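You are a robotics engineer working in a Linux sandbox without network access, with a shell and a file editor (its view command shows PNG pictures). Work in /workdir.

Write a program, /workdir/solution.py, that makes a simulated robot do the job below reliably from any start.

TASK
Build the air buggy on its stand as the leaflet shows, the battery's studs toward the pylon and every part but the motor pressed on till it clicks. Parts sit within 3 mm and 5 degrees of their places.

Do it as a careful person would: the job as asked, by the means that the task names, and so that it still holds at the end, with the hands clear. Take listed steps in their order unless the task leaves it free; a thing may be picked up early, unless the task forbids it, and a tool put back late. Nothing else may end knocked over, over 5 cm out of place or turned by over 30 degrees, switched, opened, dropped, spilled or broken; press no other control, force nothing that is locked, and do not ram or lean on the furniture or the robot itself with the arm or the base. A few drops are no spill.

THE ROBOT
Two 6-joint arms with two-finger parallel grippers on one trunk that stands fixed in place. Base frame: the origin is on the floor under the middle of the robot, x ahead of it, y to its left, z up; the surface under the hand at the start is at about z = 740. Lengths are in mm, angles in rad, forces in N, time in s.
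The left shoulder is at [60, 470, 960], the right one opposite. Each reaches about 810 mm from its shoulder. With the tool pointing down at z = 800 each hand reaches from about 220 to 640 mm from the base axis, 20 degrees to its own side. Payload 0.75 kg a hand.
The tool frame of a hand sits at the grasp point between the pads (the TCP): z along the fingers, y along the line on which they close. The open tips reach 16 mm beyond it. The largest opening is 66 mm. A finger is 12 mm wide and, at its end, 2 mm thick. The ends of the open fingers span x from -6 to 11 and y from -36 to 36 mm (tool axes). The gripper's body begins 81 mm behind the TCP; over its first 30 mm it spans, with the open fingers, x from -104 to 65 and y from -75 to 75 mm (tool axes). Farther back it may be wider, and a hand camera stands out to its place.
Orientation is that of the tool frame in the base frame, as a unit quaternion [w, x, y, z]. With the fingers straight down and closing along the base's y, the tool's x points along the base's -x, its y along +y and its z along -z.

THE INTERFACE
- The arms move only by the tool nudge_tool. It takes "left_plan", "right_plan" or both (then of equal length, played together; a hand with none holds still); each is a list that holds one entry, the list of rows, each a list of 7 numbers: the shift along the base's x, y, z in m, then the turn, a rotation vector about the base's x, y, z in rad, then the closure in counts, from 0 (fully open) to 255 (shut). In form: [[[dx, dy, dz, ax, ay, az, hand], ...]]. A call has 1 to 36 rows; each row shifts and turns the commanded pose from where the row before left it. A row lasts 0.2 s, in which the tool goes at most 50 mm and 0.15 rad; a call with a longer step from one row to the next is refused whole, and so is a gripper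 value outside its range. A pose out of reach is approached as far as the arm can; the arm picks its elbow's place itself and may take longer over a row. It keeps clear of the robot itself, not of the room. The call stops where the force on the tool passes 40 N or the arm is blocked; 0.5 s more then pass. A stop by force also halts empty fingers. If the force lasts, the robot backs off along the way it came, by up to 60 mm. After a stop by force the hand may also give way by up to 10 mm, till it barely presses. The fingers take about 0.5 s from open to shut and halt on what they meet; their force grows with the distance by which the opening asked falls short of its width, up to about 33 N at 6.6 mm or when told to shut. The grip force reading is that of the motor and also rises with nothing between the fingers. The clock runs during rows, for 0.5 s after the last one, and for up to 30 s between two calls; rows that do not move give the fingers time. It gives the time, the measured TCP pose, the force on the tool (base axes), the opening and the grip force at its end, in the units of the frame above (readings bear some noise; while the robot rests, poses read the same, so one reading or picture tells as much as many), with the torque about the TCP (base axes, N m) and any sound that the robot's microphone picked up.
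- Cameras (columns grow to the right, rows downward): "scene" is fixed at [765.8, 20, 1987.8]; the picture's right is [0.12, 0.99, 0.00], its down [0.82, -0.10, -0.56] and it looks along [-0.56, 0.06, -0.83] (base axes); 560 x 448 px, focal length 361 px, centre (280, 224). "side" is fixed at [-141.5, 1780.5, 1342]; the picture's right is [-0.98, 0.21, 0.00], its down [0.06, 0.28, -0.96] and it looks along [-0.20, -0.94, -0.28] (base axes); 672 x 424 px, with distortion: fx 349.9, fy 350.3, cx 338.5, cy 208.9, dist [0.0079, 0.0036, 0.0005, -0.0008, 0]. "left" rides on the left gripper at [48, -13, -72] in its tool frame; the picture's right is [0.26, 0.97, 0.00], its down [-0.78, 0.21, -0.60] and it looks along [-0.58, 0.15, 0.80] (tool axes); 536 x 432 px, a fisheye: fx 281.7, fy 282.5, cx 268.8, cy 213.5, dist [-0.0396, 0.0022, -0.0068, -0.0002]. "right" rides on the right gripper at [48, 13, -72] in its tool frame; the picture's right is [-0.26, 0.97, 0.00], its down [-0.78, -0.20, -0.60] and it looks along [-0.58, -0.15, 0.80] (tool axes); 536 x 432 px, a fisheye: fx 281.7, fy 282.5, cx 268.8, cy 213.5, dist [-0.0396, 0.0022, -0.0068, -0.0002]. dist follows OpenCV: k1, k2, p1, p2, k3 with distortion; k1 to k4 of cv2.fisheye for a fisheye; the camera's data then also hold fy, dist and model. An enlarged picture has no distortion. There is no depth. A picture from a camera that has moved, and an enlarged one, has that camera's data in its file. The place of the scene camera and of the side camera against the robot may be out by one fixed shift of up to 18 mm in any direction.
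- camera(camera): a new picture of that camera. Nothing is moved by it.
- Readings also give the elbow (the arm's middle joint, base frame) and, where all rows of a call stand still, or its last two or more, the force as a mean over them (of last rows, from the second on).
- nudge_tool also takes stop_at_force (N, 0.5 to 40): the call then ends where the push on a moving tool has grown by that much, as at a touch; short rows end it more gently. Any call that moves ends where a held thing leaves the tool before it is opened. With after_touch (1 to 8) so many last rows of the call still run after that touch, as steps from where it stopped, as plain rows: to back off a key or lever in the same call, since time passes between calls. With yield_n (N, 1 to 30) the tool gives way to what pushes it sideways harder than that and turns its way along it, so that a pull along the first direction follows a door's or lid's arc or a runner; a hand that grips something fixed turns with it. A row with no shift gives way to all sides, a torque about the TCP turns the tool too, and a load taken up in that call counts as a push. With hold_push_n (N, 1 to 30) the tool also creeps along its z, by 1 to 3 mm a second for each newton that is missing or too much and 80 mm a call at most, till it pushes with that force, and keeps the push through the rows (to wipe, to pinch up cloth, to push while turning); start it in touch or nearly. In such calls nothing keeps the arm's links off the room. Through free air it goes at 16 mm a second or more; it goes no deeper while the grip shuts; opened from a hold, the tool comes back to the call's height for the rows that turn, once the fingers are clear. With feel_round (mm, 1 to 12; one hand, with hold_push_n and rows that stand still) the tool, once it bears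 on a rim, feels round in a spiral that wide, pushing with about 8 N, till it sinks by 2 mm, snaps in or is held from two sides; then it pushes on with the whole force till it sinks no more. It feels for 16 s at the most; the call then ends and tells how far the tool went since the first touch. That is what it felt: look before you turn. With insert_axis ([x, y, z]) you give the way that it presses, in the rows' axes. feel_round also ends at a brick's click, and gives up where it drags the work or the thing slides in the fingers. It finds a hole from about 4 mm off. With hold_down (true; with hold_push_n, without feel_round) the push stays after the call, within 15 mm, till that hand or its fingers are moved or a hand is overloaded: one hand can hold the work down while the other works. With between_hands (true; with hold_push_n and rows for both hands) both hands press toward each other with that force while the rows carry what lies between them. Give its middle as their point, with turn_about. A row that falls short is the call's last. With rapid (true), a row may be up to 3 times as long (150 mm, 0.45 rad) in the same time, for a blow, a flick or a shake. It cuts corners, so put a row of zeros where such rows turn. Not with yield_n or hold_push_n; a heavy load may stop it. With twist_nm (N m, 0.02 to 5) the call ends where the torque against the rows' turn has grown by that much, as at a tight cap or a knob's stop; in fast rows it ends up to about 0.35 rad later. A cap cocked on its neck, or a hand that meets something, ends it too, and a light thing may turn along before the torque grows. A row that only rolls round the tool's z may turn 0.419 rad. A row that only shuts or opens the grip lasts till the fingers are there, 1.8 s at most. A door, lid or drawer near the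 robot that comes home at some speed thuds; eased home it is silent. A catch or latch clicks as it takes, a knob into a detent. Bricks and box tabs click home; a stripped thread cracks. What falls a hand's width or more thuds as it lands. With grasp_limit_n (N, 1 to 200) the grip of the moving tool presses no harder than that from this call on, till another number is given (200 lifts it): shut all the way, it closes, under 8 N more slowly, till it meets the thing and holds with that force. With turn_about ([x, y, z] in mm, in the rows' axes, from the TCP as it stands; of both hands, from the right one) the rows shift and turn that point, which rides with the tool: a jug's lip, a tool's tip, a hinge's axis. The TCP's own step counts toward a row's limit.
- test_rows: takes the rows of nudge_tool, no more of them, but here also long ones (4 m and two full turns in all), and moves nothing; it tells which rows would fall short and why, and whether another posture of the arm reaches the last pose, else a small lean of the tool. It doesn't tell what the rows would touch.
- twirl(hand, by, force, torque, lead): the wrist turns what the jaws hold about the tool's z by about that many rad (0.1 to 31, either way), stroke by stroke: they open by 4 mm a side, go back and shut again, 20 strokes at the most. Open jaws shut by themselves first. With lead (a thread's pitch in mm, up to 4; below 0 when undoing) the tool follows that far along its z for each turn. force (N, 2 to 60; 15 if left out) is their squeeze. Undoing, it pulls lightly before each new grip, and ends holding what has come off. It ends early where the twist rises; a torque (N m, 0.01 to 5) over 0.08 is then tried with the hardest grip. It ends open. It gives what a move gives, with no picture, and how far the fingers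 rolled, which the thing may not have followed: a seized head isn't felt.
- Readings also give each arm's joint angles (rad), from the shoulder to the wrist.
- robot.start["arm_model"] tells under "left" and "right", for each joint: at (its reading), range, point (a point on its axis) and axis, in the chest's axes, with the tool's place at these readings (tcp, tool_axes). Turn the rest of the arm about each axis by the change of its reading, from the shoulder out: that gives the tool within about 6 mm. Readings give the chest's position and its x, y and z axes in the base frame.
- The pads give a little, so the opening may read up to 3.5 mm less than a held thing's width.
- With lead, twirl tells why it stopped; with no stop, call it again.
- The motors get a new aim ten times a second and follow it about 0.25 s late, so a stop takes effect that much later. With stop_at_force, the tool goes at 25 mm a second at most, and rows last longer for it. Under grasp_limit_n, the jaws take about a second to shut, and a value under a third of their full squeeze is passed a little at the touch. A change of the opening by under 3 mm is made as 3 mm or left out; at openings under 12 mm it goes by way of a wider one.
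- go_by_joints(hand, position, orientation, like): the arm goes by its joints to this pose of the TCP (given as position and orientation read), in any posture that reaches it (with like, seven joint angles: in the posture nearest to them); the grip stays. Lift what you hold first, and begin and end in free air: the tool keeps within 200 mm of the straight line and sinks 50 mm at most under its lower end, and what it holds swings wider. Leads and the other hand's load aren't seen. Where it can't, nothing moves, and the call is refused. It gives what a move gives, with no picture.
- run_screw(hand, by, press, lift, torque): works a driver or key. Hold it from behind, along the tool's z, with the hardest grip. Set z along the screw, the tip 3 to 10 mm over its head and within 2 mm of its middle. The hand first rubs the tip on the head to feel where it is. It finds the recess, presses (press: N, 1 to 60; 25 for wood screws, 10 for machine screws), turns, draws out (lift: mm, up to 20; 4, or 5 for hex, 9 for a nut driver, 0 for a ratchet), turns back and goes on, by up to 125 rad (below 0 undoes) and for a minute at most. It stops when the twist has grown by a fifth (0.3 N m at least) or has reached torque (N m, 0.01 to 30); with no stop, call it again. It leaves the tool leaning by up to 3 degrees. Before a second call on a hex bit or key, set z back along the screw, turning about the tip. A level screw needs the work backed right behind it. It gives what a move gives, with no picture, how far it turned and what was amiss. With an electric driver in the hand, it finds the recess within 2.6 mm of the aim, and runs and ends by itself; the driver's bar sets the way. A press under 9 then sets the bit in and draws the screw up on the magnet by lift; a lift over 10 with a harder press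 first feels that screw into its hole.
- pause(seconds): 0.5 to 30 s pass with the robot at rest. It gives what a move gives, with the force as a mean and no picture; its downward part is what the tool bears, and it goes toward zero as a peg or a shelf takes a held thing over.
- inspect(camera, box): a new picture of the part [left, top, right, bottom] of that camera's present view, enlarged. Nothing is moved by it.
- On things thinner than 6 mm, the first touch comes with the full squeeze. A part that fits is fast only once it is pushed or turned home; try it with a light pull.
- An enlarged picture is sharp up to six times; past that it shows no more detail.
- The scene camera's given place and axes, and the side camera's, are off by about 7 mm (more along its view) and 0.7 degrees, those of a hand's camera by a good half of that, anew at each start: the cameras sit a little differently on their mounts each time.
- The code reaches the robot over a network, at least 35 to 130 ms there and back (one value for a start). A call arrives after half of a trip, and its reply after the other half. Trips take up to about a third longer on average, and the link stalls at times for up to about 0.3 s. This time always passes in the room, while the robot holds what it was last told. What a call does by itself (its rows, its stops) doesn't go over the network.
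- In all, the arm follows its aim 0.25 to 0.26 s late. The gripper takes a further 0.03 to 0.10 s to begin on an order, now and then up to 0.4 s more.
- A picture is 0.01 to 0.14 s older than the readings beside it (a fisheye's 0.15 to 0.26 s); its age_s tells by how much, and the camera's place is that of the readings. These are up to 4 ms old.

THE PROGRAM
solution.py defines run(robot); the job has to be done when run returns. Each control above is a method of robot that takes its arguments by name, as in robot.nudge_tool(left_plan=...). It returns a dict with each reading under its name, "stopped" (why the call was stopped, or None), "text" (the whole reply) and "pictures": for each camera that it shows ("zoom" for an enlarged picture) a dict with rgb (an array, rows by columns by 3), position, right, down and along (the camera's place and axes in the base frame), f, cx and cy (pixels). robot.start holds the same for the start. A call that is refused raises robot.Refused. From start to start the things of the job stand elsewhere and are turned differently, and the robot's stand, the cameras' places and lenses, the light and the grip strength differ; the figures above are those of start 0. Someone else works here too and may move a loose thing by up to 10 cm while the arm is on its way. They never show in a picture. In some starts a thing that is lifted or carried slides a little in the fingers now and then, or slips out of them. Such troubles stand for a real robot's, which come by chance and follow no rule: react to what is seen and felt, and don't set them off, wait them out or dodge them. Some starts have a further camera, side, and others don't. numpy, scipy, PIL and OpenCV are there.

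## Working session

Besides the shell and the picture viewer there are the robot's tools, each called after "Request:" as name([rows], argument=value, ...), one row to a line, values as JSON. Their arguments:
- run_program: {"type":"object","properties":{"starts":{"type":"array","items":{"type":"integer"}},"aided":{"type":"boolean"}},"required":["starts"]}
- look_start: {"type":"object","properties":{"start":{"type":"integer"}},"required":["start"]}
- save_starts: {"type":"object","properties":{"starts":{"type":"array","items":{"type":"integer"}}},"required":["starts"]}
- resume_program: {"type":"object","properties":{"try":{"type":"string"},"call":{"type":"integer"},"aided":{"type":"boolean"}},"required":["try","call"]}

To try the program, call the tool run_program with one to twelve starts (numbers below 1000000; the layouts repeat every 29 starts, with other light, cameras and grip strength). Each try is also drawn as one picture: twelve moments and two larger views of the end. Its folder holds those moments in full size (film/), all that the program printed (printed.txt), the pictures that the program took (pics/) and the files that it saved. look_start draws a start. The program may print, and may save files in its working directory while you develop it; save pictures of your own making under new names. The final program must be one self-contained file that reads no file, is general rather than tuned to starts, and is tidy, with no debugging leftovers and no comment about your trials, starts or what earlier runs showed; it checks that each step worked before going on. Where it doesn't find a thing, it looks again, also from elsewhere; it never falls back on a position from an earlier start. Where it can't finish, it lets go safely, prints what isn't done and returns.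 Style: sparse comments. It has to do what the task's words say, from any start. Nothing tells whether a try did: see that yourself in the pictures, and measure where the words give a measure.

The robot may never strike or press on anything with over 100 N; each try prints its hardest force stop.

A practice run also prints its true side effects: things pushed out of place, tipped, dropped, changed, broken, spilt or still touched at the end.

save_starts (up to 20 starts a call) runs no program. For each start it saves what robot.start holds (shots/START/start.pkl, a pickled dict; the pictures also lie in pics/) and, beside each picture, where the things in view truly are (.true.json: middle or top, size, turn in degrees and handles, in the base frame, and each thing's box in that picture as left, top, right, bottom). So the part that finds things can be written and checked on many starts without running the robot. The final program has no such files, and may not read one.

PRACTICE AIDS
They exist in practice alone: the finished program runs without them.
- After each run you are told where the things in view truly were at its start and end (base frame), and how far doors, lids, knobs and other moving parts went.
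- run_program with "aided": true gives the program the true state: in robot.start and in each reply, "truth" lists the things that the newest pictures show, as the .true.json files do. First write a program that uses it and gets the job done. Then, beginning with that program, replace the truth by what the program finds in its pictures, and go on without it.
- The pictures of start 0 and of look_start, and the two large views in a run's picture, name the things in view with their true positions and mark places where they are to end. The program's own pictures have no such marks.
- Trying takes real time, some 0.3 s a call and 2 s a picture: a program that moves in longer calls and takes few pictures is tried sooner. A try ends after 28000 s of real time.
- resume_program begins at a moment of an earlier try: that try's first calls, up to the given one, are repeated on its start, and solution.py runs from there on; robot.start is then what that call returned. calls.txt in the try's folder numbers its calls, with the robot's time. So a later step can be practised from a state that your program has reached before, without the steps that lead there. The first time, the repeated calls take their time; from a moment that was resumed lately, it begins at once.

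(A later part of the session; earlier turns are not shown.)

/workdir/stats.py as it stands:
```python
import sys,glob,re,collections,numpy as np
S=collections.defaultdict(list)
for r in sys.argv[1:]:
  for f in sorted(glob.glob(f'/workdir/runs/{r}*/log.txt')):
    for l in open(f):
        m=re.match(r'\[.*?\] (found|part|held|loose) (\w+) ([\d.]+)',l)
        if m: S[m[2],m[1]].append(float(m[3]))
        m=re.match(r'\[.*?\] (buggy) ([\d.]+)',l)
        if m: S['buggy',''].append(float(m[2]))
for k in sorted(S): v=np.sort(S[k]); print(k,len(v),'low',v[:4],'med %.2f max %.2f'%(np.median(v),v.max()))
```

Request:
run_program(starts=[1,2,3,5,6,7,8,17,20,14,10,13])

```text
start 1: the program ran to its end; ended at 1666 s after 972 calls; force stops 0; side effects: none; picture: runs/031_start1/film.png
truly, at the start (base frame, mm): buggy motor middle [450.0, -180.0, 780.0], turned 0.0 degrees; buggy wheel middle [335.0, 227.0, 786.0], turned -90.0 degrees; buggy wheel middle [335.0, 151.0, 786.0], turned -90.0 degrees; buggy wheel middle [397.0, 227.0, 786.0], turned -90.0 degrees; buggy wheel middle [397.0, 151.0, 786.0], turned -90.0 degrees; motor pylon middle [520.0, -190.0, 791.0], turned -90.0 degrees; motor clamp middle [450.0, -265.0, 773.0], turned -90.0 degrees; buggy propeller middle [520.0, -270.0, 785.0], turned -90.0 degrees; purple block battery middle [375.0, -195.0, 774.0], turned -90.0 degrees; buggy cab middle [500.0, 190.0, 788.0], turned -90.0 degrees; roof beacon middle [385.0, -275.0, 783.0], turned -90.0 degrees; buggy switch middle [315.0, -190.0, 780.0], turned -90.0 degrees; buggy bumper middle [320.0, -265.0, 772.0], turned 0.0 degrees; rear right axle middle [398.0, 33.0, 787.0], turned to 0.0 degrees (shut 0.0, open 360.0); buggy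 chassis middle [430.0, -32.0, 795.0], turned -90.0 degrees; front right axle middle [398.0, -83.0, 787.0], turned to 0.0 degrees (shut 0.0, open 360.0)
truly, at the end (base frame, mm): buggy motor middle [429.0, 41.0, 852.0], turned 0.0 degrees; buggy wheel middle [393.0, -84.0, 787.0], turned -90.0 degrees; buggy wheel middle [393.0, 32.0, 787.0], turned 90.0 degrees; buggy wheel middle [467.0, -84.0, 787.0], turned 90.0 degrees; buggy wheel middle [466.0, 32.0, 787.0], turned -90.0 degrees; motor pylon middle [430.0, 36.0, 824.0], turned -90.0 degrees; motor clamp middle [430.0, 36.0, 855.0], turned 91.0 degrees; buggy propeller middle [427.0, 58.0, 847.0], turned -180.0 degrees; purple block battery middle [430.0, -26.0, 806.0], turned -90.0 degrees; buggy cab middle [430.0, -26.0, 821.0], turned -90.0 degrees; roof beacon middle [430.0, -15.0, 851.0], turned 133.0 degrees; buggy switch middle [430.0, -80.0, 812.0], turned -90.0 degrees; buggy bumper middle [430.0, -115.0, 804.0], turned -90.0 degrees; front right axle middle [398.0, -84.0, 787.0], turned to -17.2 degrees (shut 0.0, open 360.0)
truly, parts that move: rear right axle turns from 0 (shut) to 360 (open) degrees: 0 at the start, -8.2 to 8.5 on the way, 7 at the end; front right axle turns from 0 (shut) to 360 (open) degrees: 0 at the start, -17.3 to 0 on the way, -17.2 at the end; front left axle turns from 0 (shut) to 360 (open) degrees: -0 at the start, -7.1 to 1.8 on the way, -4.3 at the end; rear left axle turns from 0 (shut) to 360 (open) degrees: -0 at the start, -16.8 to -0 on the way, -16.4 at the end

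start 2: the program ran to its end; ended at 1385 s after 611 calls; force stops 0; side effects: none; picture: runs/031_start2/film.png
truly, at the start (base frame, mm): buggy motor middle [450.0, -280.0, 780.0], turned 0.0 degrees; buggy wheel middle [335.0, 127.0, 786.0], turned -90.0 degrees; buggy wheel middle [335.0, 51.0, 786.0], turned -90.0 degrees; buggy wheel middle [397.0, 127.0, 786.0], turned -90.0 degrees; buggy wheel middle [397.0, 51.0, 786.0], turned -90.0 degrees; motor pylon middle [520.0, -290.0, 791.0], turned -90.0 degrees; motor clamp middle [450.0, -365.0, 773.0], turned -90.0 degrees; buggy propeller middle [520.0, -370.0, 785.0], turned -90.0 degrees; purple block battery middle [375.0, -295.0, 774.0], turned -90.0 degrees; buggy cab middle [500.0, 90.0, 788.0], turned -90.0 degrees; roof beacon middle [385.0, -375.0, 783.0], turned -90.0 degrees; buggy switch middle [315.0, -290.0, 780.0], turned -90.0 degrees; buggy bumper middle [320.0, -365.0, 772.0], turned 0.0 degrees; rear right axle middle [398.0, -67.0, 787.0], turned to 0.0 degrees (shut 0.0, open 360.0); buggy chassis middle [430.0, -132.0, 795.0], turned -90.0 degrees; air buggy board middle [425.0, -125.0, 768.0], turned -90.0 degrees
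truly, at the end (base frame, mm): buggy motor middle [450.0, -280.0, 780.0], turned 0.0 degrees; buggy wheel middle [335.0, 127.0, 786.0], turned -90.0 degrees; buggy wheel middle [335.0, 51.0, 786.0], turned -90.0 degrees; buggy wheel middle [397.0, 127.0, 786.0], turned -90.0 degrees; buggy wheel middle [314.0, -75.0, 786.0], turned -150.0 degrees; motor pylon middle [520.0, -290.0, 791.0], turned -90.0 degrees; motor clamp middle [450.0, -365.0, 773.0], turned -90.0 degrees; buggy propeller middle [520.0, -370.0, 785.0], turned -90.0 degrees; purple block battery middle [375.0, -295.0, 774.0], turned -90.0 degrees; buggy cab middle [500.0, 90.0, 788.0], turned -90.0 degrees; roof beacon middle [385.0, -375.0, 783.0], turned -90.0 degrees; buggy switch middle [315.0, -290.0, 780.0], turned -90.0 degrees; buggy bumper middle [320.0, -365.0, 772.0], turned 0.0 degrees; front right axle middle [398.0, -183.0, 787.0], turned to 0.0 degrees (shut 0.0, open 360.0); buggy chassis middle [430.0, -131.0, 795.0], turned -90.0 degrees; air buggy board middle [425.0, -125.0, 768.0], turned -90.0 degrees
truly, parts that move: rear right axle turns from 0 (shut) to 360 (open) degrees: 0 at the start, 0 to 0 on the way, 0 at the end; front right axle turns from 0 (shut) to 360 (open) degrees: 0 at the start, 0 to 0 on the way, 0 at the end; rear left axle turns from 0 (shut) to 360 (open) degrees: -0 at the start, -0 to -0 on the way, -0 at the end; front left axle turns from 0 (shut) to 360 (open) degrees: -0 at the start, -0 to -0 on the way, -0 at the end
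Not done: the wheel does not get to its place

start 3: the program ran to its end; ended at 1725 s after 962 calls; force stops 0; side effects: none; picture: runs/031_start3/film.png
truly, at the start (base frame, mm): buggy motor middle [500.0, -130.0, 780.0], turned 0.0 degrees; buggy wheel middle [385.0, 277.0, 786.0], turned -90.0 degrees; buggy wheel middle [385.0, 201.0, 786.0], turned -90.0 degrees; buggy wheel middle [447.0, 277.0, 786.0], turned -90.0 degrees; buggy wheel middle [447.0, 201.0, 786.0], turned -90.0 degrees; motor pylon middle [570.0, -140.0, 791.0], turned -90.0 degrees; motor clamp middle [500.0, -215.0, 773.0], turned -90.0 degrees; buggy propeller middle [570.0, -220.0, 785.0], turned -90.0 degrees; purple block battery middle [425.0, -145.0, 774.0], turned -90.0 degrees; buggy cab middle [550.0, 240.0, 788.0], turned -90.0 degrees; roof beacon middle [435.0, -225.0, 783.0], turned -90.0 degrees; buggy switch middle [365.0, -140.0, 780.0], turned -90.0 degrees; buggy bumper middle [370.0, -215.0, 772.0], turned 0.0 degrees; buggy chassis middle [480.0, 18.0, 795.0], turned -90.0 degrees; air buggy board middle [475.0, 25.0, 768.0], turned -90.0 degrees
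truly, at the end (base frame, mm): buggy motor middle [480.0, 91.0, 852.0], turned -1.0 degrees; buggy wheel middle [516.0, -33.0, 787.0], turned 90.0 degrees; buggy wheel middle [443.0, -33.0, 787.0], turned 90.0 degrees; buggy wheel middle [443.0, 83.0, 787.0], turned -90.0 degrees; buggy wheel middle [516.0, 83.0, 787.0], turned -90.0 degrees; motor pylon middle [480.0, 87.0, 824.0], turned -91.0 degrees; motor clamp middle [480.0, 87.0, 855.0], turned -90.0 degrees; buggy propeller middle [478.0, 109.0, 847.0], turned 179.0 degrees; purple block battery middle [480.0, 25.0, 806.0], turned -91.0 degrees; buggy cab middle [480.0, 25.0, 821.0], turned -90.0 degrees; roof beacon middle [480.0, 36.0, 851.0], turned 108.0 degrees; buggy switch middle [480.0, -29.0, 812.0], turned 90.0 degrees; buggy bumper middle [480.0, -64.0, 804.0], turned 90.0 degrees
truly, parts that move: front right axle turns from 0 (shut) to 360 (open) degrees: 0 at the start, 0 to 14.5 on the way, 14.1 at the end; front left axle turns from 0 (shut) to 360 (open) degrees: -0 at the start, -15.6 to -0 on the way, -15 at the end; rear right axle turns from 0 (shut) to 360 (open) degrees: 0 at the start, 0 to 9.9 on the way, 2 at the end; rear left axle turns from 0 (shut) to 360 (open) degrees: -0 at the start, -0 to 15.3 on the way, 6.7 at the end

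start 5: the program ran to its end; ended at 1188 s after 483 calls; force stops 0; side effects: none; picture: runs/031_start5/film.png
truly, at the start (base frame, mm): buggy motor middle [450.0, -280.0, 780.0], turned 0.0 degrees; buggy wheel middle [335.0, 127.0, 786.0], turned -90.0 degrees; buggy wheel middle [335.0, 51.0, 786.0], turned -90.0 degrees; buggy wheel middle [397.0, 127.0, 786.0], turned -90.0 degrees; buggy wheel middle [397.0, 51.0, 786.0], turned -90.0 degrees; motor pylon middle [520.0, -290.0, 791.0], turned -90.0 degrees; motor clamp middle [450.0, -365.0, 773.0], turned -90.0 degrees; buggy propeller middle [520.0, -370.0, 785.0], turned -90.0 degrees; purple block battery middle [375.0, -295.0, 774.0], turned -90.0 degrees; buggy cab middle [500.0, 90.0, 788.0], turned -90.0 degrees; roof beacon middle [385.0, -375.0, 783.0], turned -90.0 degrees; buggy switch middle [315.0, -290.0, 780.0], turned -90.0 degrees; buggy bumper middle [320.0, -365.0, 772.0], turned 0.0 degrees; rear right axle middle [398.0, -67.0, 787.0], turned to 0.0 degrees (shut 0.0, open 360.0); rear left axle middle [462.0, -67.0, 787.0], turned to -0.0 degrees (shut 0.0, open 360.0); buggy chassis middle [430.0, -132.0, 795.0], turned -90.0 degrees
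truly, at the end (base frame, mm): buggy motor middle [450.0, -281.0, 780.0], turned 0.0 degrees; buggy wheel middle [335.0, 127.0, 786.0], turned -90.0 degrees; buggy wheel middle [466.0, -184.0, 787.0], turned -91.0 degrees; buggy wheel middle [395.0, -67.0, 787.0], turned -91.0 degrees; buggy wheel middle [393.0, -183.0, 787.0], turned 89.0 degrees; motor pylon middle [520.0, -290.0, 791.0], turned -90.0 degrees; motor clamp middle [450.0, -365.0, 773.0], turned -90.0 degrees; buggy propeller middle [520.0, -370.0, 785.0], turned -90.0 degrees; purple block battery middle [375.0, -295.0, 774.0], turned -90.0 degrees; buggy cab middle [500.0, 90.0, 788.0], turned -90.0 degrees; roof beacon middle [385.0, -375.0, 783.0], turned -90.0 degrees; buggy switch middle [315.0, -290.0, 780.0], turned -90.0 degrees; buggy bumper middle [320.0, -365.0, 772.0], turned 0.0 degrees; front right axle middle [397.0, -183.0, 787.0], turned to -4.0 degrees (shut 0.0, open 360.0); buggy chassis middle [430.0, -132.0, 795.0], turned -91.0 degrees; air buggy board middle [425.0, -125.0, 768.0], turned -90.0 degrees
truly, parts that move: rear right axle turns from 0 (shut) to 360 (open) degrees: 0 at the start, -4.4 to 5.6 on the way, 5.1 at the end; rear left axle turns from 0 (shut) to 360 (open) degrees: -0 at the start, -0 to -0 on the way, -0 at the end; front right axle turns from 0 (shut) to 360 (open) degrees: 0 at the start, -17.1 to 0 on the way, -4 at the end; front left axle turns from 0 (shut) to 360 (open) degrees: -0 at the start, -2.7 to 3.4 on the way, 2.9 at the end
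Not done: the wheel does not get to its place

start 6: the program ran to its end; ended at 811 s after 406 calls; force stops 0; side effects: bug wheel is still touched; picture: runs/031_start6/film.png
truly, at the start (base frame, mm): buggy motor middle [450.0, -230.0, 780.0], turned 0.0 degrees; buggy wheel middle [335.0, 177.0, 786.0], turned -90.0 degrees; buggy wheel middle [335.0, 101.0, 786.0], turned -90.0 degrees; buggy wheel middle [397.0, 177.0, 786.0], turned -90.0 degrees; buggy wheel middle [397.0, 101.0, 786.0], turned -90.0 degrees; motor pylon middle [520.0, -240.0, 791.0], turned -90.0 degrees; motor clamp middle [450.0, -315.0, 773.0], turned -90.0 degrees; buggy propeller middle [520.0, -320.0, 785.0], turned -90.0 degrees; purple block battery middle [375.0, -245.0, 774.0], turned -90.0 degrees; buggy cab middle [500.0, 140.0, 788.0], turned -90.0 degrees; roof beacon middle [385.0, -325.0, 783.0], turned -90.0 degrees; buggy switch middle [315.0, -240.0, 780.0], turned -90.0 degrees; buggy bumper middle [320.0, -315.0, 772.0], turned 0.0 degrees; rear right axle middle [398.0, -17.0, 787.0], turned to 0.0 degrees (shut 0.0, open 360.0); front left axle middle [462.0, -133.0, 787.0], turned to -0.0 degrees (shut 0.0, open 360.0); front right axle middle [398.0, -133.0, 787.0], turned to 0.0 degrees (shut 0.0, open 360.0)
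truly, at the end (base frame, mm): buggy motor middle [450.0, -230.0, 780.0], turned 0.0 degrees; buggy wheel middle [224.0, 401.0, 1002.0], turned -87.0 degrees; buggy wheel middle [465.0, -134.0, 787.0], turned -91.0 degrees; buggy wheel middle [388.0, -39.0, 786.0], turned -111.0 degrees; buggy wheel middle [468.0, -18.0, 787.0], turned -91.0 degrees; motor pylon middle [520.0, -240.0, 791.0], turned -90.0 degrees; motor clamp middle [450.0, -315.0, 773.0], turned -90.0 degrees; buggy propeller middle [520.0, -320.0, 785.0], turned -90.0 degrees; purple block battery middle [375.0, -245.0, 774.0], turned -90.0 degrees; buggy cab middle [500.0, 140.0, 788.0], turned -90.0 degrees; roof beacon middle [385.0, -325.0, 783.0], turned -90.0 degrees; buggy switch middle [315.0, -240.0, 780.0], turned -90.0 degrees; buggy bumper middle [320.0, -315.0, 772.0], turned 0.0 degrees; front right axle middle [396.0, -132.0, 787.0], turned to -0.0 degrees (shut 0.0, open 360.0); buggy chassis middle [430.0, -81.0, 795.0], turned -91.0 degrees
truly, parts that move: rear right axle turns from 0 (shut) to 360 (open) degrees: 0 at the start, -2.1 to 0 on the way, -2.1 at the end; front left axle turns from 0 (shut) to 360 (open) degrees: -0 at the start, -15.8 to -0 on the way, -14.3 at the end; front right axle turns from 0 (shut) to 360 (open) degrees: 0 at the start, 0 to 0 on the way, -0 at the end; rear left axle turns from 0 (shut) to 360 (open) degrees: -0 at the start, -0.5 to 14.5 on the way, 13.4 at the end
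Not done: the wheel is not in the fingers as it should be

start 7: the program ran to its end; ended at 1786 s after 1035 calls; force stops 0; side effects: none; picture: runs/031_start7/film.png
truly, at the start (base frame, mm): buggy motor middle [450.0, -130.0, 780.0], turned 0.0 degrees; buggy wheel middle [335.0, 277.0, 786.0], turned -90.0 degrees; buggy wheel middle [335.0, 201.0, 786.0], turned -90.0 degrees; buggy wheel middle [397.0, 277.0, 786.0], turned -90.0 degrees; buggy wheel middle [397.0, 201.0, 786.0], turned -90.0 degrees; motor pylon middle [520.0, -140.0, 791.0], turned -90.0 degrees; motor clamp middle [450.0, -215.0, 773.0], turned -90.0 degrees; buggy propeller middle [520.0, -220.0, 785.0], turned -90.0 degrees; purple block battery middle [375.0, -145.0, 774.0], turned -90.0 degrees; buggy cab middle [500.0, 240.0, 788.0], turned -90.0 degrees; roof beacon middle [385.0, -225.0, 783.0], turned -90.0 degrees; buggy switch middle [315.0, -140.0, 780.0], turned -90.0 degrees; buggy bumper middle [320.0, -215.0, 772.0], turned 0.0 degrees; rear right axle middle [398.0, 83.0, 787.0], turned to 0.0 degrees (shut 0.0, open 360.0); buggy chassis middle [430.0, 18.0, 795.0], turned -90.0 degrees; front right axle middle [398.0, -33.0, 787.0], turned to 0.0 degrees (shut 0.0, open 360.0)
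truly, at the end (base frame, mm): buggy motor middle [428.0, 92.0, 852.0], turned 0.0 degrees; buggy wheel middle [465.0, -32.0, 787.0], turned 90.0 degrees; buggy wheel middle [392.0, 84.0, 787.0], turned 90.0 degrees; buggy wheel middle [392.0, -32.0, 787.0], turned -90.0 degrees; buggy wheel middle [466.0, 84.0, 787.0], turned -90.0 degrees; motor pylon middle [429.0, 88.0, 824.0], turned -90.0 degrees; motor clamp middle [429.0, 88.0, 855.0], turned 90.0 degrees; buggy propeller middle [426.0, 110.0, 847.0], turned 180.0 degrees; purple block battery middle [429.0, 26.0, 806.0], turned -91.0 degrees; buggy cab middle [429.0, 26.0, 821.0], turned -90.0 degrees; roof beacon middle [429.0, 37.0, 851.0], turned 90.0 degrees; buggy switch middle [429.0, -28.0, 812.0], turned 90.0 degrees; buggy bumper middle [429.0, -63.0, 804.0], turned 90.0 degrees; rear right axle middle [396.0, 84.0, 787.0], turned to -20.6 degrees (shut 0.0, open 360.0)
truly, parts that move: rear right axle turns from 0 (shut) to 360 (open) degrees: 0 at the start, -20.8 to 3.9 on the way, -20.6 at the end; front right axle turns from 0 (shut) to 360 (open) degrees: 0 at the start, -28.4 to 5.6 on the way, -21.8 at the end; front left axle turns from 0 (shut) to 360 (open) degrees: -0 at the start, -0 to 17.2 on the way, 15.6 at the end; rear left axle turns from 0 (shut) to 360 (open) degrees: -0 at the start, -14.9 to -0 on the way, -13.1 at the end

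start 8: the program ran to its end; ended at 782 s after 374 calls; force stops 0; side effects: bug wheel is still touched; picture: runs/031_start8/film.png
truly, at the start (base frame, mm): buggy motor middle [550.0, -280.0, 780.0], turned 0.0 degrees; buggy wheel middle [435.0, 127.0, 786.0], turned -90.0 degrees; buggy wheel middle [435.0, 51.0, 786.0], turned -90.0 degrees; buggy wheel middle [497.0, 127.0, 786.0], turned -90.0 degrees; buggy wheel middle [497.0, 51.0, 786.0], turned -90.0 degrees; motor pylon middle [620.0, -290.0, 791.0], turned -90.0 degrees; motor clamp middle [550.0, -365.0, 773.0], turned -90.0 degrees; buggy propeller middle [620.0, -370.0, 785.0], turned -90.0 degrees; purple block battery middle [475.0, -295.0, 774.0], turned -90.0 degrees; buggy cab middle [600.0, 90.0, 788.0], turned -90.0 degrees; roof beacon middle [485.0, -375.0, 783.0], turned -90.0 degrees; buggy switch middle [415.0, -290.0, 780.0], turned -90.0 degrees; buggy bumper middle [420.0, -365.0, 772.0], turned 0.0 degrees; rear right axle middle [498.0, -67.0, 787.0], turned to 0.0 degrees (shut 0.0, open 360.0); buggy chassis middle [530.0, -132.0, 795.0], turned -90.0 degrees; air buggy board middle [525.0, -125.0, 768.0], turned -90.0 degrees
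truly, at the end (base frame, mm): buggy motor middle [550.0, -281.0, 780.0], turned 0.0 degrees; buggy wheel middle [494.0, -183.0, 787.0], turned -89.0 degrees; buggy wheel middle [568.0, -183.0, 787.0], turned -89.0 degrees; buggy wheel middle [497.0, 127.0, 786.0], turned -90.0 degrees; buggy wheel middle [228.0, -398.0, 999.0], turned 83.0 degrees; motor pylon middle [620.0, -290.0, 791.0], turned -90.0 degrees; motor clamp middle [550.0, -365.0, 773.0], turned -90.0 degrees; buggy propeller middle [620.0, -370.0, 785.0], turned -90.0 degrees; purple block battery middle [475.0, -295.0, 774.0], turned -90.0 degrees; buggy cab middle [600.0, 90.0, 788.0], turned -90.0 degrees; roof beacon middle [485.0, -375.0, 783.0], turned -90.0 degrees; buggy switch middle [415.0, -290.0, 780.0], turned -90.0 degrees; buggy bumper middle [420.0, -365.0, 772.0], turned 0.0 degrees
truly, parts that move: rear right axle turns from 0 (shut) to 360 (open) degrees: 0 at the start, 0 to 0 on the way, 0 at the end; front right axle turns from 0 (shut) to 360 (open) degrees: 0 at the start, -26.1 to 0 on the way, -26.1 at the end; rear left axle turns from 0 (shut) to 360 (open) degrees: -0 at the start, -0 to -0 on the way, -0 at the end; front left axle turns from 0 (shut) to 360 (open) degrees: -0 at the start, -0 to 7.6 on the way, 3.5 at the end
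Not done: the left arm finds no free way

start 17: the program crashed; ended at 1215 s after 604 calls; force stops 0; side effects: none; picture: runs/031_start17/film.png
truly, at the start (base frame, mm): buggy motor middle [500.0, -280.0, 780.0], turned 0.0 degrees; buggy wheel middle [385.0, 127.0, 786.0], turned -90.0 degrees; buggy wheel middle [385.0, 51.0, 786.0], turned -90.0 degrees; buggy wheel middle [447.0, 127.0, 786.0], turned -90.0 degrees; buggy wheel middle [447.0, 51.0, 786.0], turned -90.0 degrees; motor pylon middle [570.0, -290.0, 791.0], turned -90.0 degrees; motor clamp middle [500.0, -365.0, 773.0], turned -90.0 degrees; buggy propeller middle [570.0, -370.0, 785.0], turned -90.0 degrees; purple block battery middle [425.0, -295.0, 774.0], turned -90.0 degrees; buggy cab middle [550.0, 90.0, 788.0], turned -90.0 degrees; roof beacon middle [435.0, -375.0, 783.0], turned -90.0 degrees; buggy switch middle [365.0, -290.0, 780.0], turned -90.0 degrees; buggy bumper middle [370.0, -365.0, 772.0], turned 0.0 degrees; buggy chassis middle [480.0, -131.0, 795.0], turned -90.0 degrees; air buggy board middle [475.0, -125.0, 768.0], turned -90.0 degrees; front right axle middle [448.0, -183.0, 787.0], turned to 0.0 degrees (shut 0.0, open 360.0)
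truly, at the end (base frame, mm): buggy motor middle [500.0, -280.0, 780.0], turned 0.0 degrees; buggy wheel middle [445.0, -184.0, 787.0], turned -89.0 degrees; buggy wheel middle [518.0, -182.0, 787.0], turned -89.0 degrees; buggy wheel middle [515.0, -66.0, 787.0], turned 91.0 degrees; buggy wheel middle [447.0, 51.0, 786.0], turned -90.0 degrees; motor pylon middle [570.0, -290.0, 791.0], turned -90.0 degrees; motor clamp middle [500.0, -365.0, 773.0], turned -90.0 degrees; buggy propeller middle [570.0, -370.0, 785.0], turned -90.0 degrees; purple block battery middle [425.0, -295.0, 774.0], turned -90.0 degrees; buggy cab middle [550.0, 90.0, 788.0], turned -90.0 degrees; roof beacon middle [435.0, -375.0, 783.0], turned -90.0 degrees; buggy switch middle [365.0, -290.0, 780.0], turned -90.0 degrees; buggy bumper middle [370.0, -365.0, 772.0], turned 0.0 degrees; buggy chassis middle [480.0, -131.0, 795.0], turned -89.0 degrees; rear right axle middle [446.0, -68.0, 787.0], turned to -0.0 degrees (shut 0.0, open 360.0); air buggy board middle [475.0, -125.0, 768.0], turned -90.0 degrees
truly, parts that move: front right axle turns from 0 (shut) to 360 (open) degrees: 0 at the start, -12.7 to 22.4 on the way, 22.4 at the end; rear right axle turns from 0 (shut) to 360 (open) degrees: 0 at the start, 0 to 0 on the way, -0 at the end; front left axle turns from 0 (shut) to 360 (open) degrees: -0 at the start, -3.8 to 0.7 on the way, 0.7 at the end; rear left axle turns from 0 (shut) to 360 (open) degrees: -0 at the start, -1.6 to 8.9 on the way, 2.9 at the end
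Not done: the left arm finds no free way
Traceback (most recent call last):
  File "solution.py", line 1585, in run
    _run(Counted(robot))
    ~~~~^^^^^^^^^^^^^^^^
  File "solution.py", line 1522, in run
    builder.park(arm)
    ~~~~~~~~~~~~^^^^^
  File "solution.py", line 1057, in park
    self.travel(arm, arm.home)
    ~~~~~~~~~~~^^^^^^^^^^^^^^^
  File "solution.py", line 1053, in travel
    arm.follow(route(arm, goal, self.load(arm), self.obstacles(), balls(other, other.tool, other.width)))
               ~~~~~^^^^^^^^^^^^^^^^^^^^^^^^^^^^^^^^^^^^^^^^^^^^^^^^^^^^^^^^^^^^^^^^^^^^^^^^^^^^^^^^^^^^
  File "solution.py", line 866, in route
    raise Trouble(f'the {arm.name} arm finds no free way')
<run_path>.Trouble: the left arm finds no free way

start 20: the program ran to its end; ended at 1669 s after 961 calls; force stops 0; side effects: none; picture: runs/031_start20/film.png
truly, at the start (base frame, mm): buggy motor middle [500.0, -180.0, 780.0], turned 0.0 degrees; buggy wheel middle [385.0, 227.0, 786.0], turned -90.0 degrees; buggy wheel middle [385.0, 151.0, 786.0], turned -90.0 degrees; buggy wheel middle [447.0, 227.0, 786.0], turned -90.0 degrees; buggy wheel middle [447.0, 151.0, 786.0], turned -90.0 degrees; motor pylon middle [570.0, -190.0, 791.0], turned -90.0 degrees; motor clamp middle [500.0, -265.0, 773.0], turned -90.0 degrees; buggy propeller middle [570.0, -270.0, 785.0], turned -90.0 degrees; purple block battery middle [425.0, -195.0, 774.0], turned -90.0 degrees; buggy cab middle [550.0, 190.0, 788.0], turned -90.0 degrees; roof beacon middle [435.0, -275.0, 783.0], turned -90.0 degrees; buggy switch middle [365.0, -190.0, 780.0], turned -90.0 degrees; buggy bumper middle [370.0, -265.0, 772.0], turned 0.0 degrees; rear right axle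 middle [448.0, 33.0, 787.0], turned to 0.0 degrees (shut 0.0, open 360.0); buggy chassis middle [480.0, -31.0, 795.0], turned -90.0 degrees; air buggy board middle [475.0, -25.0, 768.0], turned -90.0 degrees
truly, at the end (base frame, mm): buggy motor middle [480.0, 41.0, 852.0], turned -1.0 degrees; buggy wheel middle [443.0, -83.0, 787.0], turned -90.0 degrees; buggy wheel middle [516.0, -84.0, 787.0], turned -90.0 degrees; buggy wheel middle [444.0, 33.0, 787.0], turned -90.0 degrees; buggy wheel middle [517.0, 32.0, 787.0], turned -90.0 degrees; motor pylon middle [480.0, 36.0, 824.0], turned -91.0 degrees; motor clamp middle [480.0, 36.0, 855.0], turned 90.0 degrees; buggy propeller middle [478.0, 58.0, 847.0], turned 179.0 degrees; purple block battery middle [480.0, -26.0, 806.0], turned -90.0 degrees; buggy cab middle [480.0, -26.0, 821.0], turned -90.0 degrees; roof beacon middle [480.0, -15.0, 851.0], turned 116.0 degrees; buggy switch middle [480.0, -80.0, 812.0], turned 90.0 degrees; buggy bumper middle [479.0, -115.0, 804.0], turned 90.0 degrees
truly, parts that move: rear right axle turns from 0 (shut) to 360 (open) degrees: 0 at the start, -16.2 to 7.7 on the way, -15.5 at the end; front right axle turns from 0 (shut) to 360 (open) degrees: 0 at the start, -5.3 to 5.7 on the way, 5.7 at the end; rear left axle turns from 0 (shut) to 360 (open) degrees: -0 at the start, -6.4 to 1.9 on the way, 1.9 at the end; front left axle turns from 0 (shut) to 360 (open) degrees: -0 at the start, -0.4 to 10.8 on the way, 10.2 at the end

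start 14: the program ran to its end; ended at 1106 s after 445 calls; force stops 0; side effects: none; picture: runs/031_start14/film.png
truly, at the start (base frame, mm): buggy motor middle [450.0, -80.0, 780.0], turned 0.0 degrees; buggy wheel middle [335.0, 327.0, 786.0], turned -90.0 degrees; buggy wheel middle [335.0, 251.0, 786.0], turned -90.0 degrees; buggy wheel middle [397.0, 327.0, 786.0], turned -90.0 degrees; buggy wheel middle [397.0, 251.0, 786.0], turned -90.0 degrees; motor pylon middle [520.0, -90.0, 791.0], turned -90.0 degrees; motor clamp middle [450.0, -165.0, 773.0], turned -90.0 degrees; buggy propeller middle [520.0, -170.0, 785.0], turned -90.0 degrees; purple block battery middle [375.0, -95.0, 774.0], turned -90.0 degrees; buggy cab middle [500.0, 290.0, 788.0], turned -90.0 degrees; roof beacon middle [385.0, -175.0, 783.0], turned -90.0 degrees; buggy switch middle [315.0, -90.0, 780.0], turned -90.0 degrees; buggy bumper middle [320.0, -165.0, 772.0], turned 0.0 degrees; front right axle middle [398.0, 17.0, 787.0], turned to 0.0 degrees (shut 0.0, open 360.0); rear right axle middle [398.0, 133.0, 787.0], turned to 0.0 degrees (shut 0.0, open 360.0); buggy chassis middle [430.0, 68.0, 795.0], turned -90.0 degrees
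truly, at the end (base frame, mm): buggy motor middle [450.0, -80.0, 780.0], turned 0.0 degrees; buggy wheel middle [335.0, 328.0, 786.0], turned -90.0 degrees; buggy wheel middle [394.0, 18.0, 787.0], turned 90.0 degrees; buggy wheel middle [397.0, 328.0, 786.0], turned -90.0 degrees; buggy wheel middle [466.0, 134.0, 787.0], turned -90.0 degrees; motor pylon middle [521.0, -89.0, 791.0], turned -90.0 degrees; motor clamp middle [450.0, -165.0, 773.0], turned -90.0 degrees; buggy propeller middle [520.0, -169.0, 785.0], turned -90.0 degrees; purple block battery middle [375.0, -95.0, 774.0], turned -90.0 degrees; buggy cab middle [500.0, 290.0, 788.0], turned -90.0 degrees; roof beacon middle [385.0, -175.0, 783.0], turned -90.0 degrees; buggy switch middle [315.0, -90.0, 780.0], turned -90.0 degrees; buggy bumper middle [320.0, -165.0, 772.0], turned 0.0 degrees; rear right axle middle [397.0, 134.0, 787.0], turned to -0.0 degrees (shut 0.0, open 360.0); buggy chassis middle [430.0, 69.0, 795.0], turned -90.0 degrees
truly, parts that move: front right axle turns from 0 (shut) to 360 (open) degrees: 0 at the start, 0 to 14 on the way, 9.7 at the end; rear right axle turns from 0 (shut) to 360 (open) degrees: 0 at the start, 0 to 0 on the way, -0 at the end; front left axle turns from 0 (shut) to 360 (open) degrees: -0 at the start, -0 to -0 on the way, 0 at the end; rear left axle turns from 0 (shut) to 360 (open) degrees: -0 at the start, -17.4 to -0 on the way, -2.3 at the end
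Not done: the wheel does not get to its place

start 10: the program ran to its end; ended at 1720 s after 994 calls; force stops 0; side effects: none; picture: runs/031_start10/film.png
truly, at the start (base frame, mm): buggy motor middle [450.0, -180.0, 780.0], turned 0.0 degrees; buggy wheel middle [335.0, 227.0, 786.0], turned -90.0 degrees; buggy wheel middle [335.0, 151.0, 786.0], turned -90.0 degrees; buggy wheel middle [397.0, 227.0, 786.0], turned -90.0 degrees; buggy wheel middle [397.0, 151.0, 786.0], turned -90.0 degrees; motor pylon middle [520.0, -190.0, 791.0], turned -90.0 degrees; motor clamp middle [450.0, -265.0, 773.0], turned -90.0 degrees; buggy propeller middle [520.0, -270.0, 785.0], turned -90.0 degrees; purple block battery middle [375.0, -195.0, 774.0], turned -90.0 degrees; buggy cab middle [500.0, 190.0, 788.0], turned -90.0 degrees; roof beacon middle [385.0, -275.0, 783.0], turned -90.0 degrees; buggy switch middle [315.0, -190.0, 780.0], turned -90.0 degrees; buggy bumper middle [320.0, -265.0, 772.0], turned 0.0 degrees; rear right axle middle [398.0, 33.0, 787.0], turned to 0.0 degrees (shut 0.0, open 360.0); buggy chassis middle [430.0, -32.0, 795.0], turned -90.0 degrees; front right axle middle [398.0, -83.0, 787.0], turned to 0.0 degrees (shut 0.0, open 360.0)
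truly, at the end (base frame, mm): buggy motor middle [429.0, 41.0, 852.0], turned -1.0 degrees; buggy wheel middle [393.0, -84.0, 787.0], turned -90.0 degrees; buggy wheel middle [393.0, 32.0, 787.0], turned 90.0 degrees; buggy wheel middle [466.0, -84.0, 787.0], turned 90.0 degrees; buggy wheel middle [466.0, 32.0, 787.0], turned -90.0 degrees; motor pylon middle [430.0, 36.0, 824.0], turned -91.0 degrees; motor clamp middle [430.0, 36.0, 855.0], turned 90.0 degrees; buggy propeller middle [434.0, 58.0, 851.0], turned -1.0 degrees; purple block battery middle [430.0, -26.0, 806.0], turned -90.0 degrees; buggy cab middle [430.0, -26.0, 821.0], turned -90.0 degrees; roof beacon middle [430.0, -15.0, 851.0], turned 90.0 degrees; buggy switch middle [430.0, -80.0, 812.0], turned -89.0 degrees; buggy bumper middle [430.0, -115.0, 804.0], turned 90.0 degrees; front right axle middle [397.0, -84.0, 787.0], turned to -15.8 degrees (shut 0.0, open 360.0)
truly, parts that move: rear right axle turns from 0 (shut) to 360 (open) degrees: 0 at the start, -6.1 to 9.2 on the way, 8.5 at the end; front right axle turns from 0 (shut) to 360 (open) degrees: 0 at the start, -16.4 to 0 on the way, -15.8 at the end; front left axle turns from 0 (shut) to 360 (open) degrees: -0 at the start, -0.7 to 19.4 on the way, 12 at the end; rear left axle turns from 0 (shut) to 360 (open) degrees: -0 at the start, -28.6 to 2.2 on the way, -18.9 at the end

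start 13: the program ran to its end; ended at 1654 s after 925 calls; force stops 0; side effects: none; picture: runs/031_start13/film.png
truly, at the start (base frame, mm): buggy motor middle [450.0, -230.0, 780.0], turned 0.0 degrees; buggy wheel middle [335.0, 177.0, 786.0], turned -90.0 degrees; buggy wheel middle [335.0, 101.0, 786.0], turned -90.0 degrees; buggy wheel middle [397.0, 177.0, 786.0], turned -90.0 degrees; buggy wheel middle [397.0, 101.0, 786.0], turned -90.0 degrees; motor pylon middle [520.0, -240.0, 791.0], turned -90.0 degrees; motor clamp middle [450.0, -315.0, 773.0], turned -90.0 degrees; buggy propeller middle [520.0, -320.0, 785.0], turned -90.0 degrees; purple block battery middle [375.0, -245.0, 774.0], turned -90.0 degrees; buggy cab middle [500.0, 140.0, 788.0], turned -90.0 degrees; roof beacon middle [385.0, -325.0, 783.0], turned -90.0 degrees; buggy switch middle [315.0, -240.0, 780.0], turned -90.0 degrees; buggy bumper middle [320.0, -315.0, 772.0], turned 0.0 degrees; rear right axle middle [398.0, -17.0, 787.0], turned to 0.0 degrees (shut 0.0, open 360.0); buggy chassis middle [430.0, -82.0, 795.0], turned -90.0 degrees; air buggy board middle [425.0, -75.0, 768.0], turned -90.0 degrees
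truly, at the end (base frame, mm): buggy motor middle [429.0, -10.0, 852.0], turned 0.0 degrees; buggy wheel middle [393.0, -134.0, 787.0], turned -90.0 degrees; buggy wheel middle [466.0, -134.0, 787.0], turned -90.0 degrees; buggy wheel middle [393.0, -18.0, 787.0], turned -90.0 degrees; buggy wheel middle [466.0, -18.0, 787.0], turned -90.0 degrees; motor pylon middle [430.0, -14.0, 824.0], turned -90.0 degrees; motor clamp middle [430.0, -14.0, 855.0], turned 90.0 degrees; buggy propeller middle [427.0, 8.0, 848.0], turned 180.0 degrees; purple block battery middle [430.0, -76.0, 806.0], turned -90.0 degrees; buggy cab middle [430.0, -76.0, 821.0], turned -90.0 degrees; roof beacon middle [430.0, -65.0, 851.0], turned -168.0 degrees; buggy switch middle [430.0, -130.0, 812.0], turned -90.0 degrees; buggy bumper middle [430.0, -165.0, 804.0], turned -89.0 degrees; front right axle middle [397.0, -134.0, 787.0], turned to -10.3 degrees (shut 0.0, open 360.0); buggy chassis middle [430.0, -82.0, 795.0], turned -90.0 degrees
truly, parts that move: rear right axle turns from 0 (shut) to 360 (open) degrees: 0 at the start, -22.4 to 2.3 on the way, -6 at the end; front right axle turns from 0 (shut) to 360 (open) degrees: 0 at the start, -11.5 to 0 on the way, -10.3 at the end; front left axle turns from 0 (shut) to 360 (open) degrees: -0 at the start, -0 to 11 on the way, 3.5 at the end; rear left axle turns from 0 (shut) to 360 (open) degrees: -0 at the start, -31.4 to -0 on the way, -31.4 at the end
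```

```bash
cd /workdir
for s in 2 5 14; do echo == $s; ./lg 031_start$s/ ' in |bear|hub|found|height|seated|TEXT|steady|buggy|left \[|right \[' 150 2>/dev/null || true; done | head -5; ls runs | grep 031 | head -3; sed -i 's#cat /workdir/runs/$1\*/log.txt#cat $(ls -d /workdir/runs/$1 2>/dev/null || ls -d /workdir/runs/$1* | head -1)/log.txt#' lg; ./lg 031_start2 ' in |bear|hub|found|height|seated|TEXT|steady|buggy|left \[|right \[' 150 | head -40
```

```text
== 2
== 5
== 14
031_start1
031_start10
031_start13
[129 p27 151s] [430.19 -123.32 795.55] [0.06 0.3 0.34]
[172 p44 210s] missing []
[172 p44 210s] CHECKPOINT 172 wheel
[172 p44 227s] chain [('right', (32.0), np.int64(42), ([467., -181., 785.]))] 965
[172 p44 227s] plan wheel 1.70
[175 p45 231s] part wheel 0.79 [-1.32 -1.05 0.43 0.09 -0.19 0.11]
[183 p45 234s] shut 40.60 42 [-0.77 -1.11 -0.19 -0.17 0.07 -0.01]
[187 p46 239s] part wheel 0.81 [0.19 0.9 0.37 0.42 -0.07 -0.11]
[187 p46 249s] chain [('right', (32.0), (41.6), ([315., -74., 785.])), ('right', (11.0), (42.0), ([467., -181., 785.]))] 1010
[187 p46 249s] plan wheel 7.44
[190 p47 256s] part wheel 0.77 [0.02 0.09 0.1 0.01 -0.02 0.03]
[196 p47 261s] down [0.23 -1.15 -0.73 -0.24 0.05 -0.07] [-2.1 -3.9 13.6]
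[199 p47 270s] chain [('right', (11.0), np.int64(42), ([467., -181., 785.]))] 883
[199 p47 270s] plan wheel 1.49
[204 p48 275s] part wheel 0.80 [-2.03 -1.49 0.34 0.06 0.18 0.25]
[210 p48 277s] shut 40.60 42 [-0.43 0.03 -0.38 0.1 -0.13 0.26]
[214 p49 280s] part wheel 0.76 [0.39 0.17 0.16 0.39 0.02 -0.12]
[214 p49 300s] chain [('right', (11.0), (41.6), ([315., -74., 785.])), ('right', (11.0), (42.0), ([467., -181., 785.]))] 1010
[214 p49 300s] plan wheel 7.44
[218 p50 309s] part wheel 0.79 [0. 0. 0.16 -0.02 -0.02 -0.]
[224 p50 313s] down [-0.68 -0.72 -0.67 -0.34 0.2 0.06] [0. -1.2 12.4]
[227 p50 330s] chain [('right', (11.0), np.int64(42), ([467., -181., 785.]))] 879
[227 p50 330s] plan wheel 1.49
[232 p51 335s] part wheel 0.84 [-1.6 -1.27 0.89 0.26 -0.03 0.03]
[238 p51 337s] shut 40.60 42 [-0.18 0.54 0.69 0.35 -0.04 0.4]
[242 p52 341s] part wheel 0.84 [0.14 -0.34 0.08 -0.14 0.05 -0.16]
[242 p52 356s] chain [('right', (11.0), (41.6), ([315., -74., 785.])), ('right', (11.0), (42.0), ([467., -181., 785.]))] 1011
[242 p52 356s] plan wheel 7.44
[246 p53 364s] part wheel 0.77 [-0.02 -0.01 0.04 -0.01 -0.02 -0.]
[252 p53 368s] down [-0.4 -0.9 -0.54 -0.27 0.03 0.18] [-2.7 -1.1 9.]
[255 p53 375s] chain [('right', (11.0), np.int64(42), ([467., -181., 785.]))] 882
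[255 p53 375s] plan wheel 1.49
[260 p54 379s] part wheel 0.80 [-2.13 -1.81 0.76 0.02 0.2 -0.13]
[270 p54 383s] shut 40.30 42 [-0.24 -1.26 -1.65 0.32 0.03 0.37]
[274 p55 386s] part wheel 0.77 [0.58 0.64 0.21 0.2 -0.51 -0.18]
[274 p55 410s] chain [('right', (11.0), (41.3), ([315., -74., 785.])), ('right', (11.0), (42.0), ([467., -181., 785.]))] 1009
[274 p55 410s] plan wheel 7.44
[278 p56 420s] part wheel 0.79 [-0.04 -0.04 0.09 -0.04 0.03 -0.05]
[284 p56 425s] down [-0.67 -0.06 -0.62 -0.08 0.11 -0.09] [-2. -5.3 13.5]
[287 p56 434s] chain [('right', (11.0), np.int64(42), ([467., -181., 785.]))] 886
```

```bash
cd /workdir; H=' in |bear|hub|found|height|seated|TEXT|steady|buggy|left \[|right \[|part|plan|shut|down'; for s in 5 14; do echo == $s; ./lg 031_start$s "$H" 150 | tail -n +3 | head -16; done;  for s in 8 17; do echo == $s; ./lg 031_start$s "$H" 150 | tail -n +3 | head -40; done
```

```text
== 5
[170 p49 194s] CHECKPOINT 170 wheel
[170 p49 218s] chain [('right', (31.0), np.int64(42), ([467., -183., 789.]))] 897
[185 p51 231s] chain [('right', (31.0), (41.5), ([467., -183., 789.]))] 16
[224 p57 283s] home [0.11 0.06 0.79 0.13 -0.06 0.36]
[230 p57 291s] CHECKPOINT 230 wheel
[230 p57 331s] chain [('right', (31.0), np.int64(42), ([392., -182., 790.]))] 1687
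[245 p59 346s] chain [('right', (31.0), (41.5), ([392., -182., 790.]))] 13
[286 p65 398s] home [0.12 -0.37 0.66 0.03 0.06 -0.02]
[292 p65 408s] CHECKPOINT 292 wheel
[292 p65 438s] chain [('right', (35.0), np.int64(42), ([393., -68., 790.]))] 1017
[317 p67 458s] chain [('right', (35.0), (41.5), ([393., -68., 790.]))] 7
[353 p73 501s] home [-0. 0.01 0.81 0.16 0.11 0.27]
[359 p73 512s] CHECKPOINT 359 wheel
[359 p73 525s] chain [('right', (30.0), np.int64(42), ([469., -68., 791.]))] 438
[365 p74 539s] chain [('right', (30.0), np.int64(42), ([469., -68., 791.]))] 315
[369 p75 558s] chain [('right', (30.0), np.int64(42), ([469., -68., 791.]))] 451
== 14
[179 p48 211s] CHECKPOINT 179 wheel
[179 p48 213s] chain [('left', (11.0), np.int64(42), ([468., 135., 786.]))] 147
[202 p50 225s] chain [('left', (10.0), (41.7), ([394., 135., 786.]))] 17
[208 p52 232s] chain [('left', (46.0), (41.7), ([467., 135., 786.]))] 9
[247 p58 281s] home [-0.34 0.29 0.38 -0.12 0.39 -0.1]
[253 p58 290s] CHECKPOINT 253 wheel
[253 p58 310s] chain [('left', (15.0), np.int64(42), ([393., 134., 787.]))] 772
[260 p59 324s] chain [('left', (30.0), np.int64(42), ([396., 18., 787.]))] 740
[277 p61 337s] chain [('left', (30.0), (41.8), ([396., 18., 787.]))] 6
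[316 p67 390s] home [0.1 0.02 0.66 -0.11 -0.44 -0.13]
[322 p67 402s] CHECKPOINT 322 wheel
[322 p67 412s] chain [('left', (15.0), np.int64(42), ([394., 134., 787.]))] 579
[328 p68 423s] chain [('left', (15.0), np.int64(42), ([394., 134., 787.]))] 567
[332 p69 433s] chain [('left', (15.0), np.int64(42), ([394., 134., 787.]))] 587
[336 p70 446s] chain [('left', (15.0), np.int64(42), ([394., 134., 787.]))] 567
[340 p71 455s] chain [('left', (15.0), np.int64(42), ([394., 134., 787.]))] 587
== 8
[168 p41 192s] CHECKPOINT 168 wheel
[168 p41 224s] chain [('right', (30.0), np.int64(42), ([568., -187., 788.]))] 1298
[181 p43 236s] chain [('right', (30.0), (41.5), ([568., -187., 788.]))] 11
[223 p49 285s] home [-0.52 -0.19 1.18 -0.13 -0.17 0.22]
[229 p49 295s] CHECKPOINT 229 wheel
[229 p49 326s] chain [('right', (35.0), np.int64(42), ([494., -186., 788.]))] 1128
[246 p51 345s] chain [('right', (35.0), (41.5), ([494., -186., 788.]))] 11
[284 p57 389s] home [0.02 -0.45 1.23 1.36 0.33 -0.12]
[290 p57 398s] CHECKPOINT 290 wheel
[290 p57 420s] chain [('right', (33.0), np.int64(42), ([569., -70., 787.]))] 505
[314 p59 466s] chain [('right', (33.0), (42.0), ([417., -78., 787.])), ('right', (11.0), (42.0), ([495., -71., 790.]))] 1028
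[323 p60 509s] chain [('right', (11.0), np.int64(42), ([495., -71., 790.]))] 957
[341 p62 524s] chain [('right', (10.0), (41.3), ([495., -71., 790.]))] 5
[348 p64 543s] TROUBLE the left arm finds no free way
[352 p64 547s] chain [('right', (9.0), (41.3), ([494., -71., 790.]))] 5
[358 p66 560s] TROUBLE the left arm finds no free way
[362 p66 564s] chain [('right', (9.0), (41.3), ([494., -71., 789.]))] 5
[368 p68 579s] TROUBLE the left arm finds no free way
[372 p68 583s] GAVE UP the left arm finds no free way
== 17
[229 p70 249s] CHECKPOINT 229 wheel
[229 p70 255s] chain [('right', (32.0), np.int64(42), ([522., -182., 785.]))] 799
[243 p72 277s] chain [('right', (32.0), (41.6), ([369., -75., 785.])), ('right', (11.0), (42.0), ([522., -182., 785.]))] 1090
[247 p73 286s] chain [('right', (11.0), (41.6), ([522., -182., 785.]))] 14
[253 p75 327s] chain [('right', (18.0), (41.6), ([369., -75., 785.])), ('right', (11.0), (42.0), ([522., -182., 785.]))] 1086
[266 p76 355s] chain [('right', (11.0), np.int64(42), ([522., -182., 785.]))] 898
[271 p77 365s] chain [('right', (11.0), np.int64(42), ([522., -182., 785.]))] 895
[290 p79 392s] chain [('right', (11.0), (41.3), ([369., -75., 785.])), ('right', (11.0), (42.0), ([522., -182., 785.]))] 1087
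[303 p80 423s] chain [('right', (11.0), np.int64(42), ([522., -182., 785.]))] 898
[318 p82 434s] chain [('right', (11.0), (41.6), ([522., -182., 785.]))] 14
[367 p88 490s] home [-0.24 -0.08 0.6 0.05 0.45 0.23]
[373 p88 499s] CHECKPOINT 373 wheel
[373 p88 524s] chain [('right', (31.0), np.int64(42), ([447., -182., 786.]))] 648
[391 p90 583s] chain [('right', (31.0), (41.6), ([369., -75., 785.])), ('right', (11.0), (42.0), ([447., -182., 786.]))] 1434
[403 p91 612s] chain [('right', (11.0), np.int64(42), ([447., -182., 786.]))] 1163
[422 p93 651s] chain [('right', (11.0), (41.6), ([369., -75., 785.])), ('right', (11.0), (42.0), ([447., -182., 786.]))] 1438
[435 p94 680s] chain [('right', (11.0), np.int64(42), ([447., -182., 786.]))] 1159
[450 p96 693s] chain [('right', (11.0), (41.6), ([447., -182., 786.]))] 13
[489 p102 737s] home [0.19 -0.53 0.51 0.99 -0.1 -0.13]
[495 p102 747s] CHECKPOINT 495 wheel
[495 p102 763s] chain [('right', (46.0), np.int64(42), ([447., -68., 786.]))] 476
[495 p102 804s] chain [('left', (10.0), np.int64(42), ([369., -25., 785.])), ('right', (20.0), np.int64(42), ([520., -66., 785.]))] 1528
[517 p104 820s] chain [('left', (9.0), (41.6), ([447., -68., 786.]))] 3
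[517 p104 855s] chain [('left', (9.0), (41.6), ([369., -25., 785.])), ('right', (20.0), (42.0), ([520., -66., 785.]))] 1446
[529 p105 878s] chain [('right', (20.0), np.int64(42), ([520., -66., 785.]))] 1027
[552 p107 892s] chain [('right', (19.0), (40.9), ([520., -66., 785.]))] 7
[592 p113 932s] home [-0.3 -0.02 0.28 -1.07 0.31 -0.11]
[598 p113 940s] CHECKPOINT 598 wheel
[598 p113 940s] TROUBLE the left arm finds no free way
[600 p113 941s] TROUBLE the left arm finds no free way
[602 p113 942s] TROUBLE the left arm finds no free way
[604 p113 942s] GAVE UP the left arm finds no free way
```

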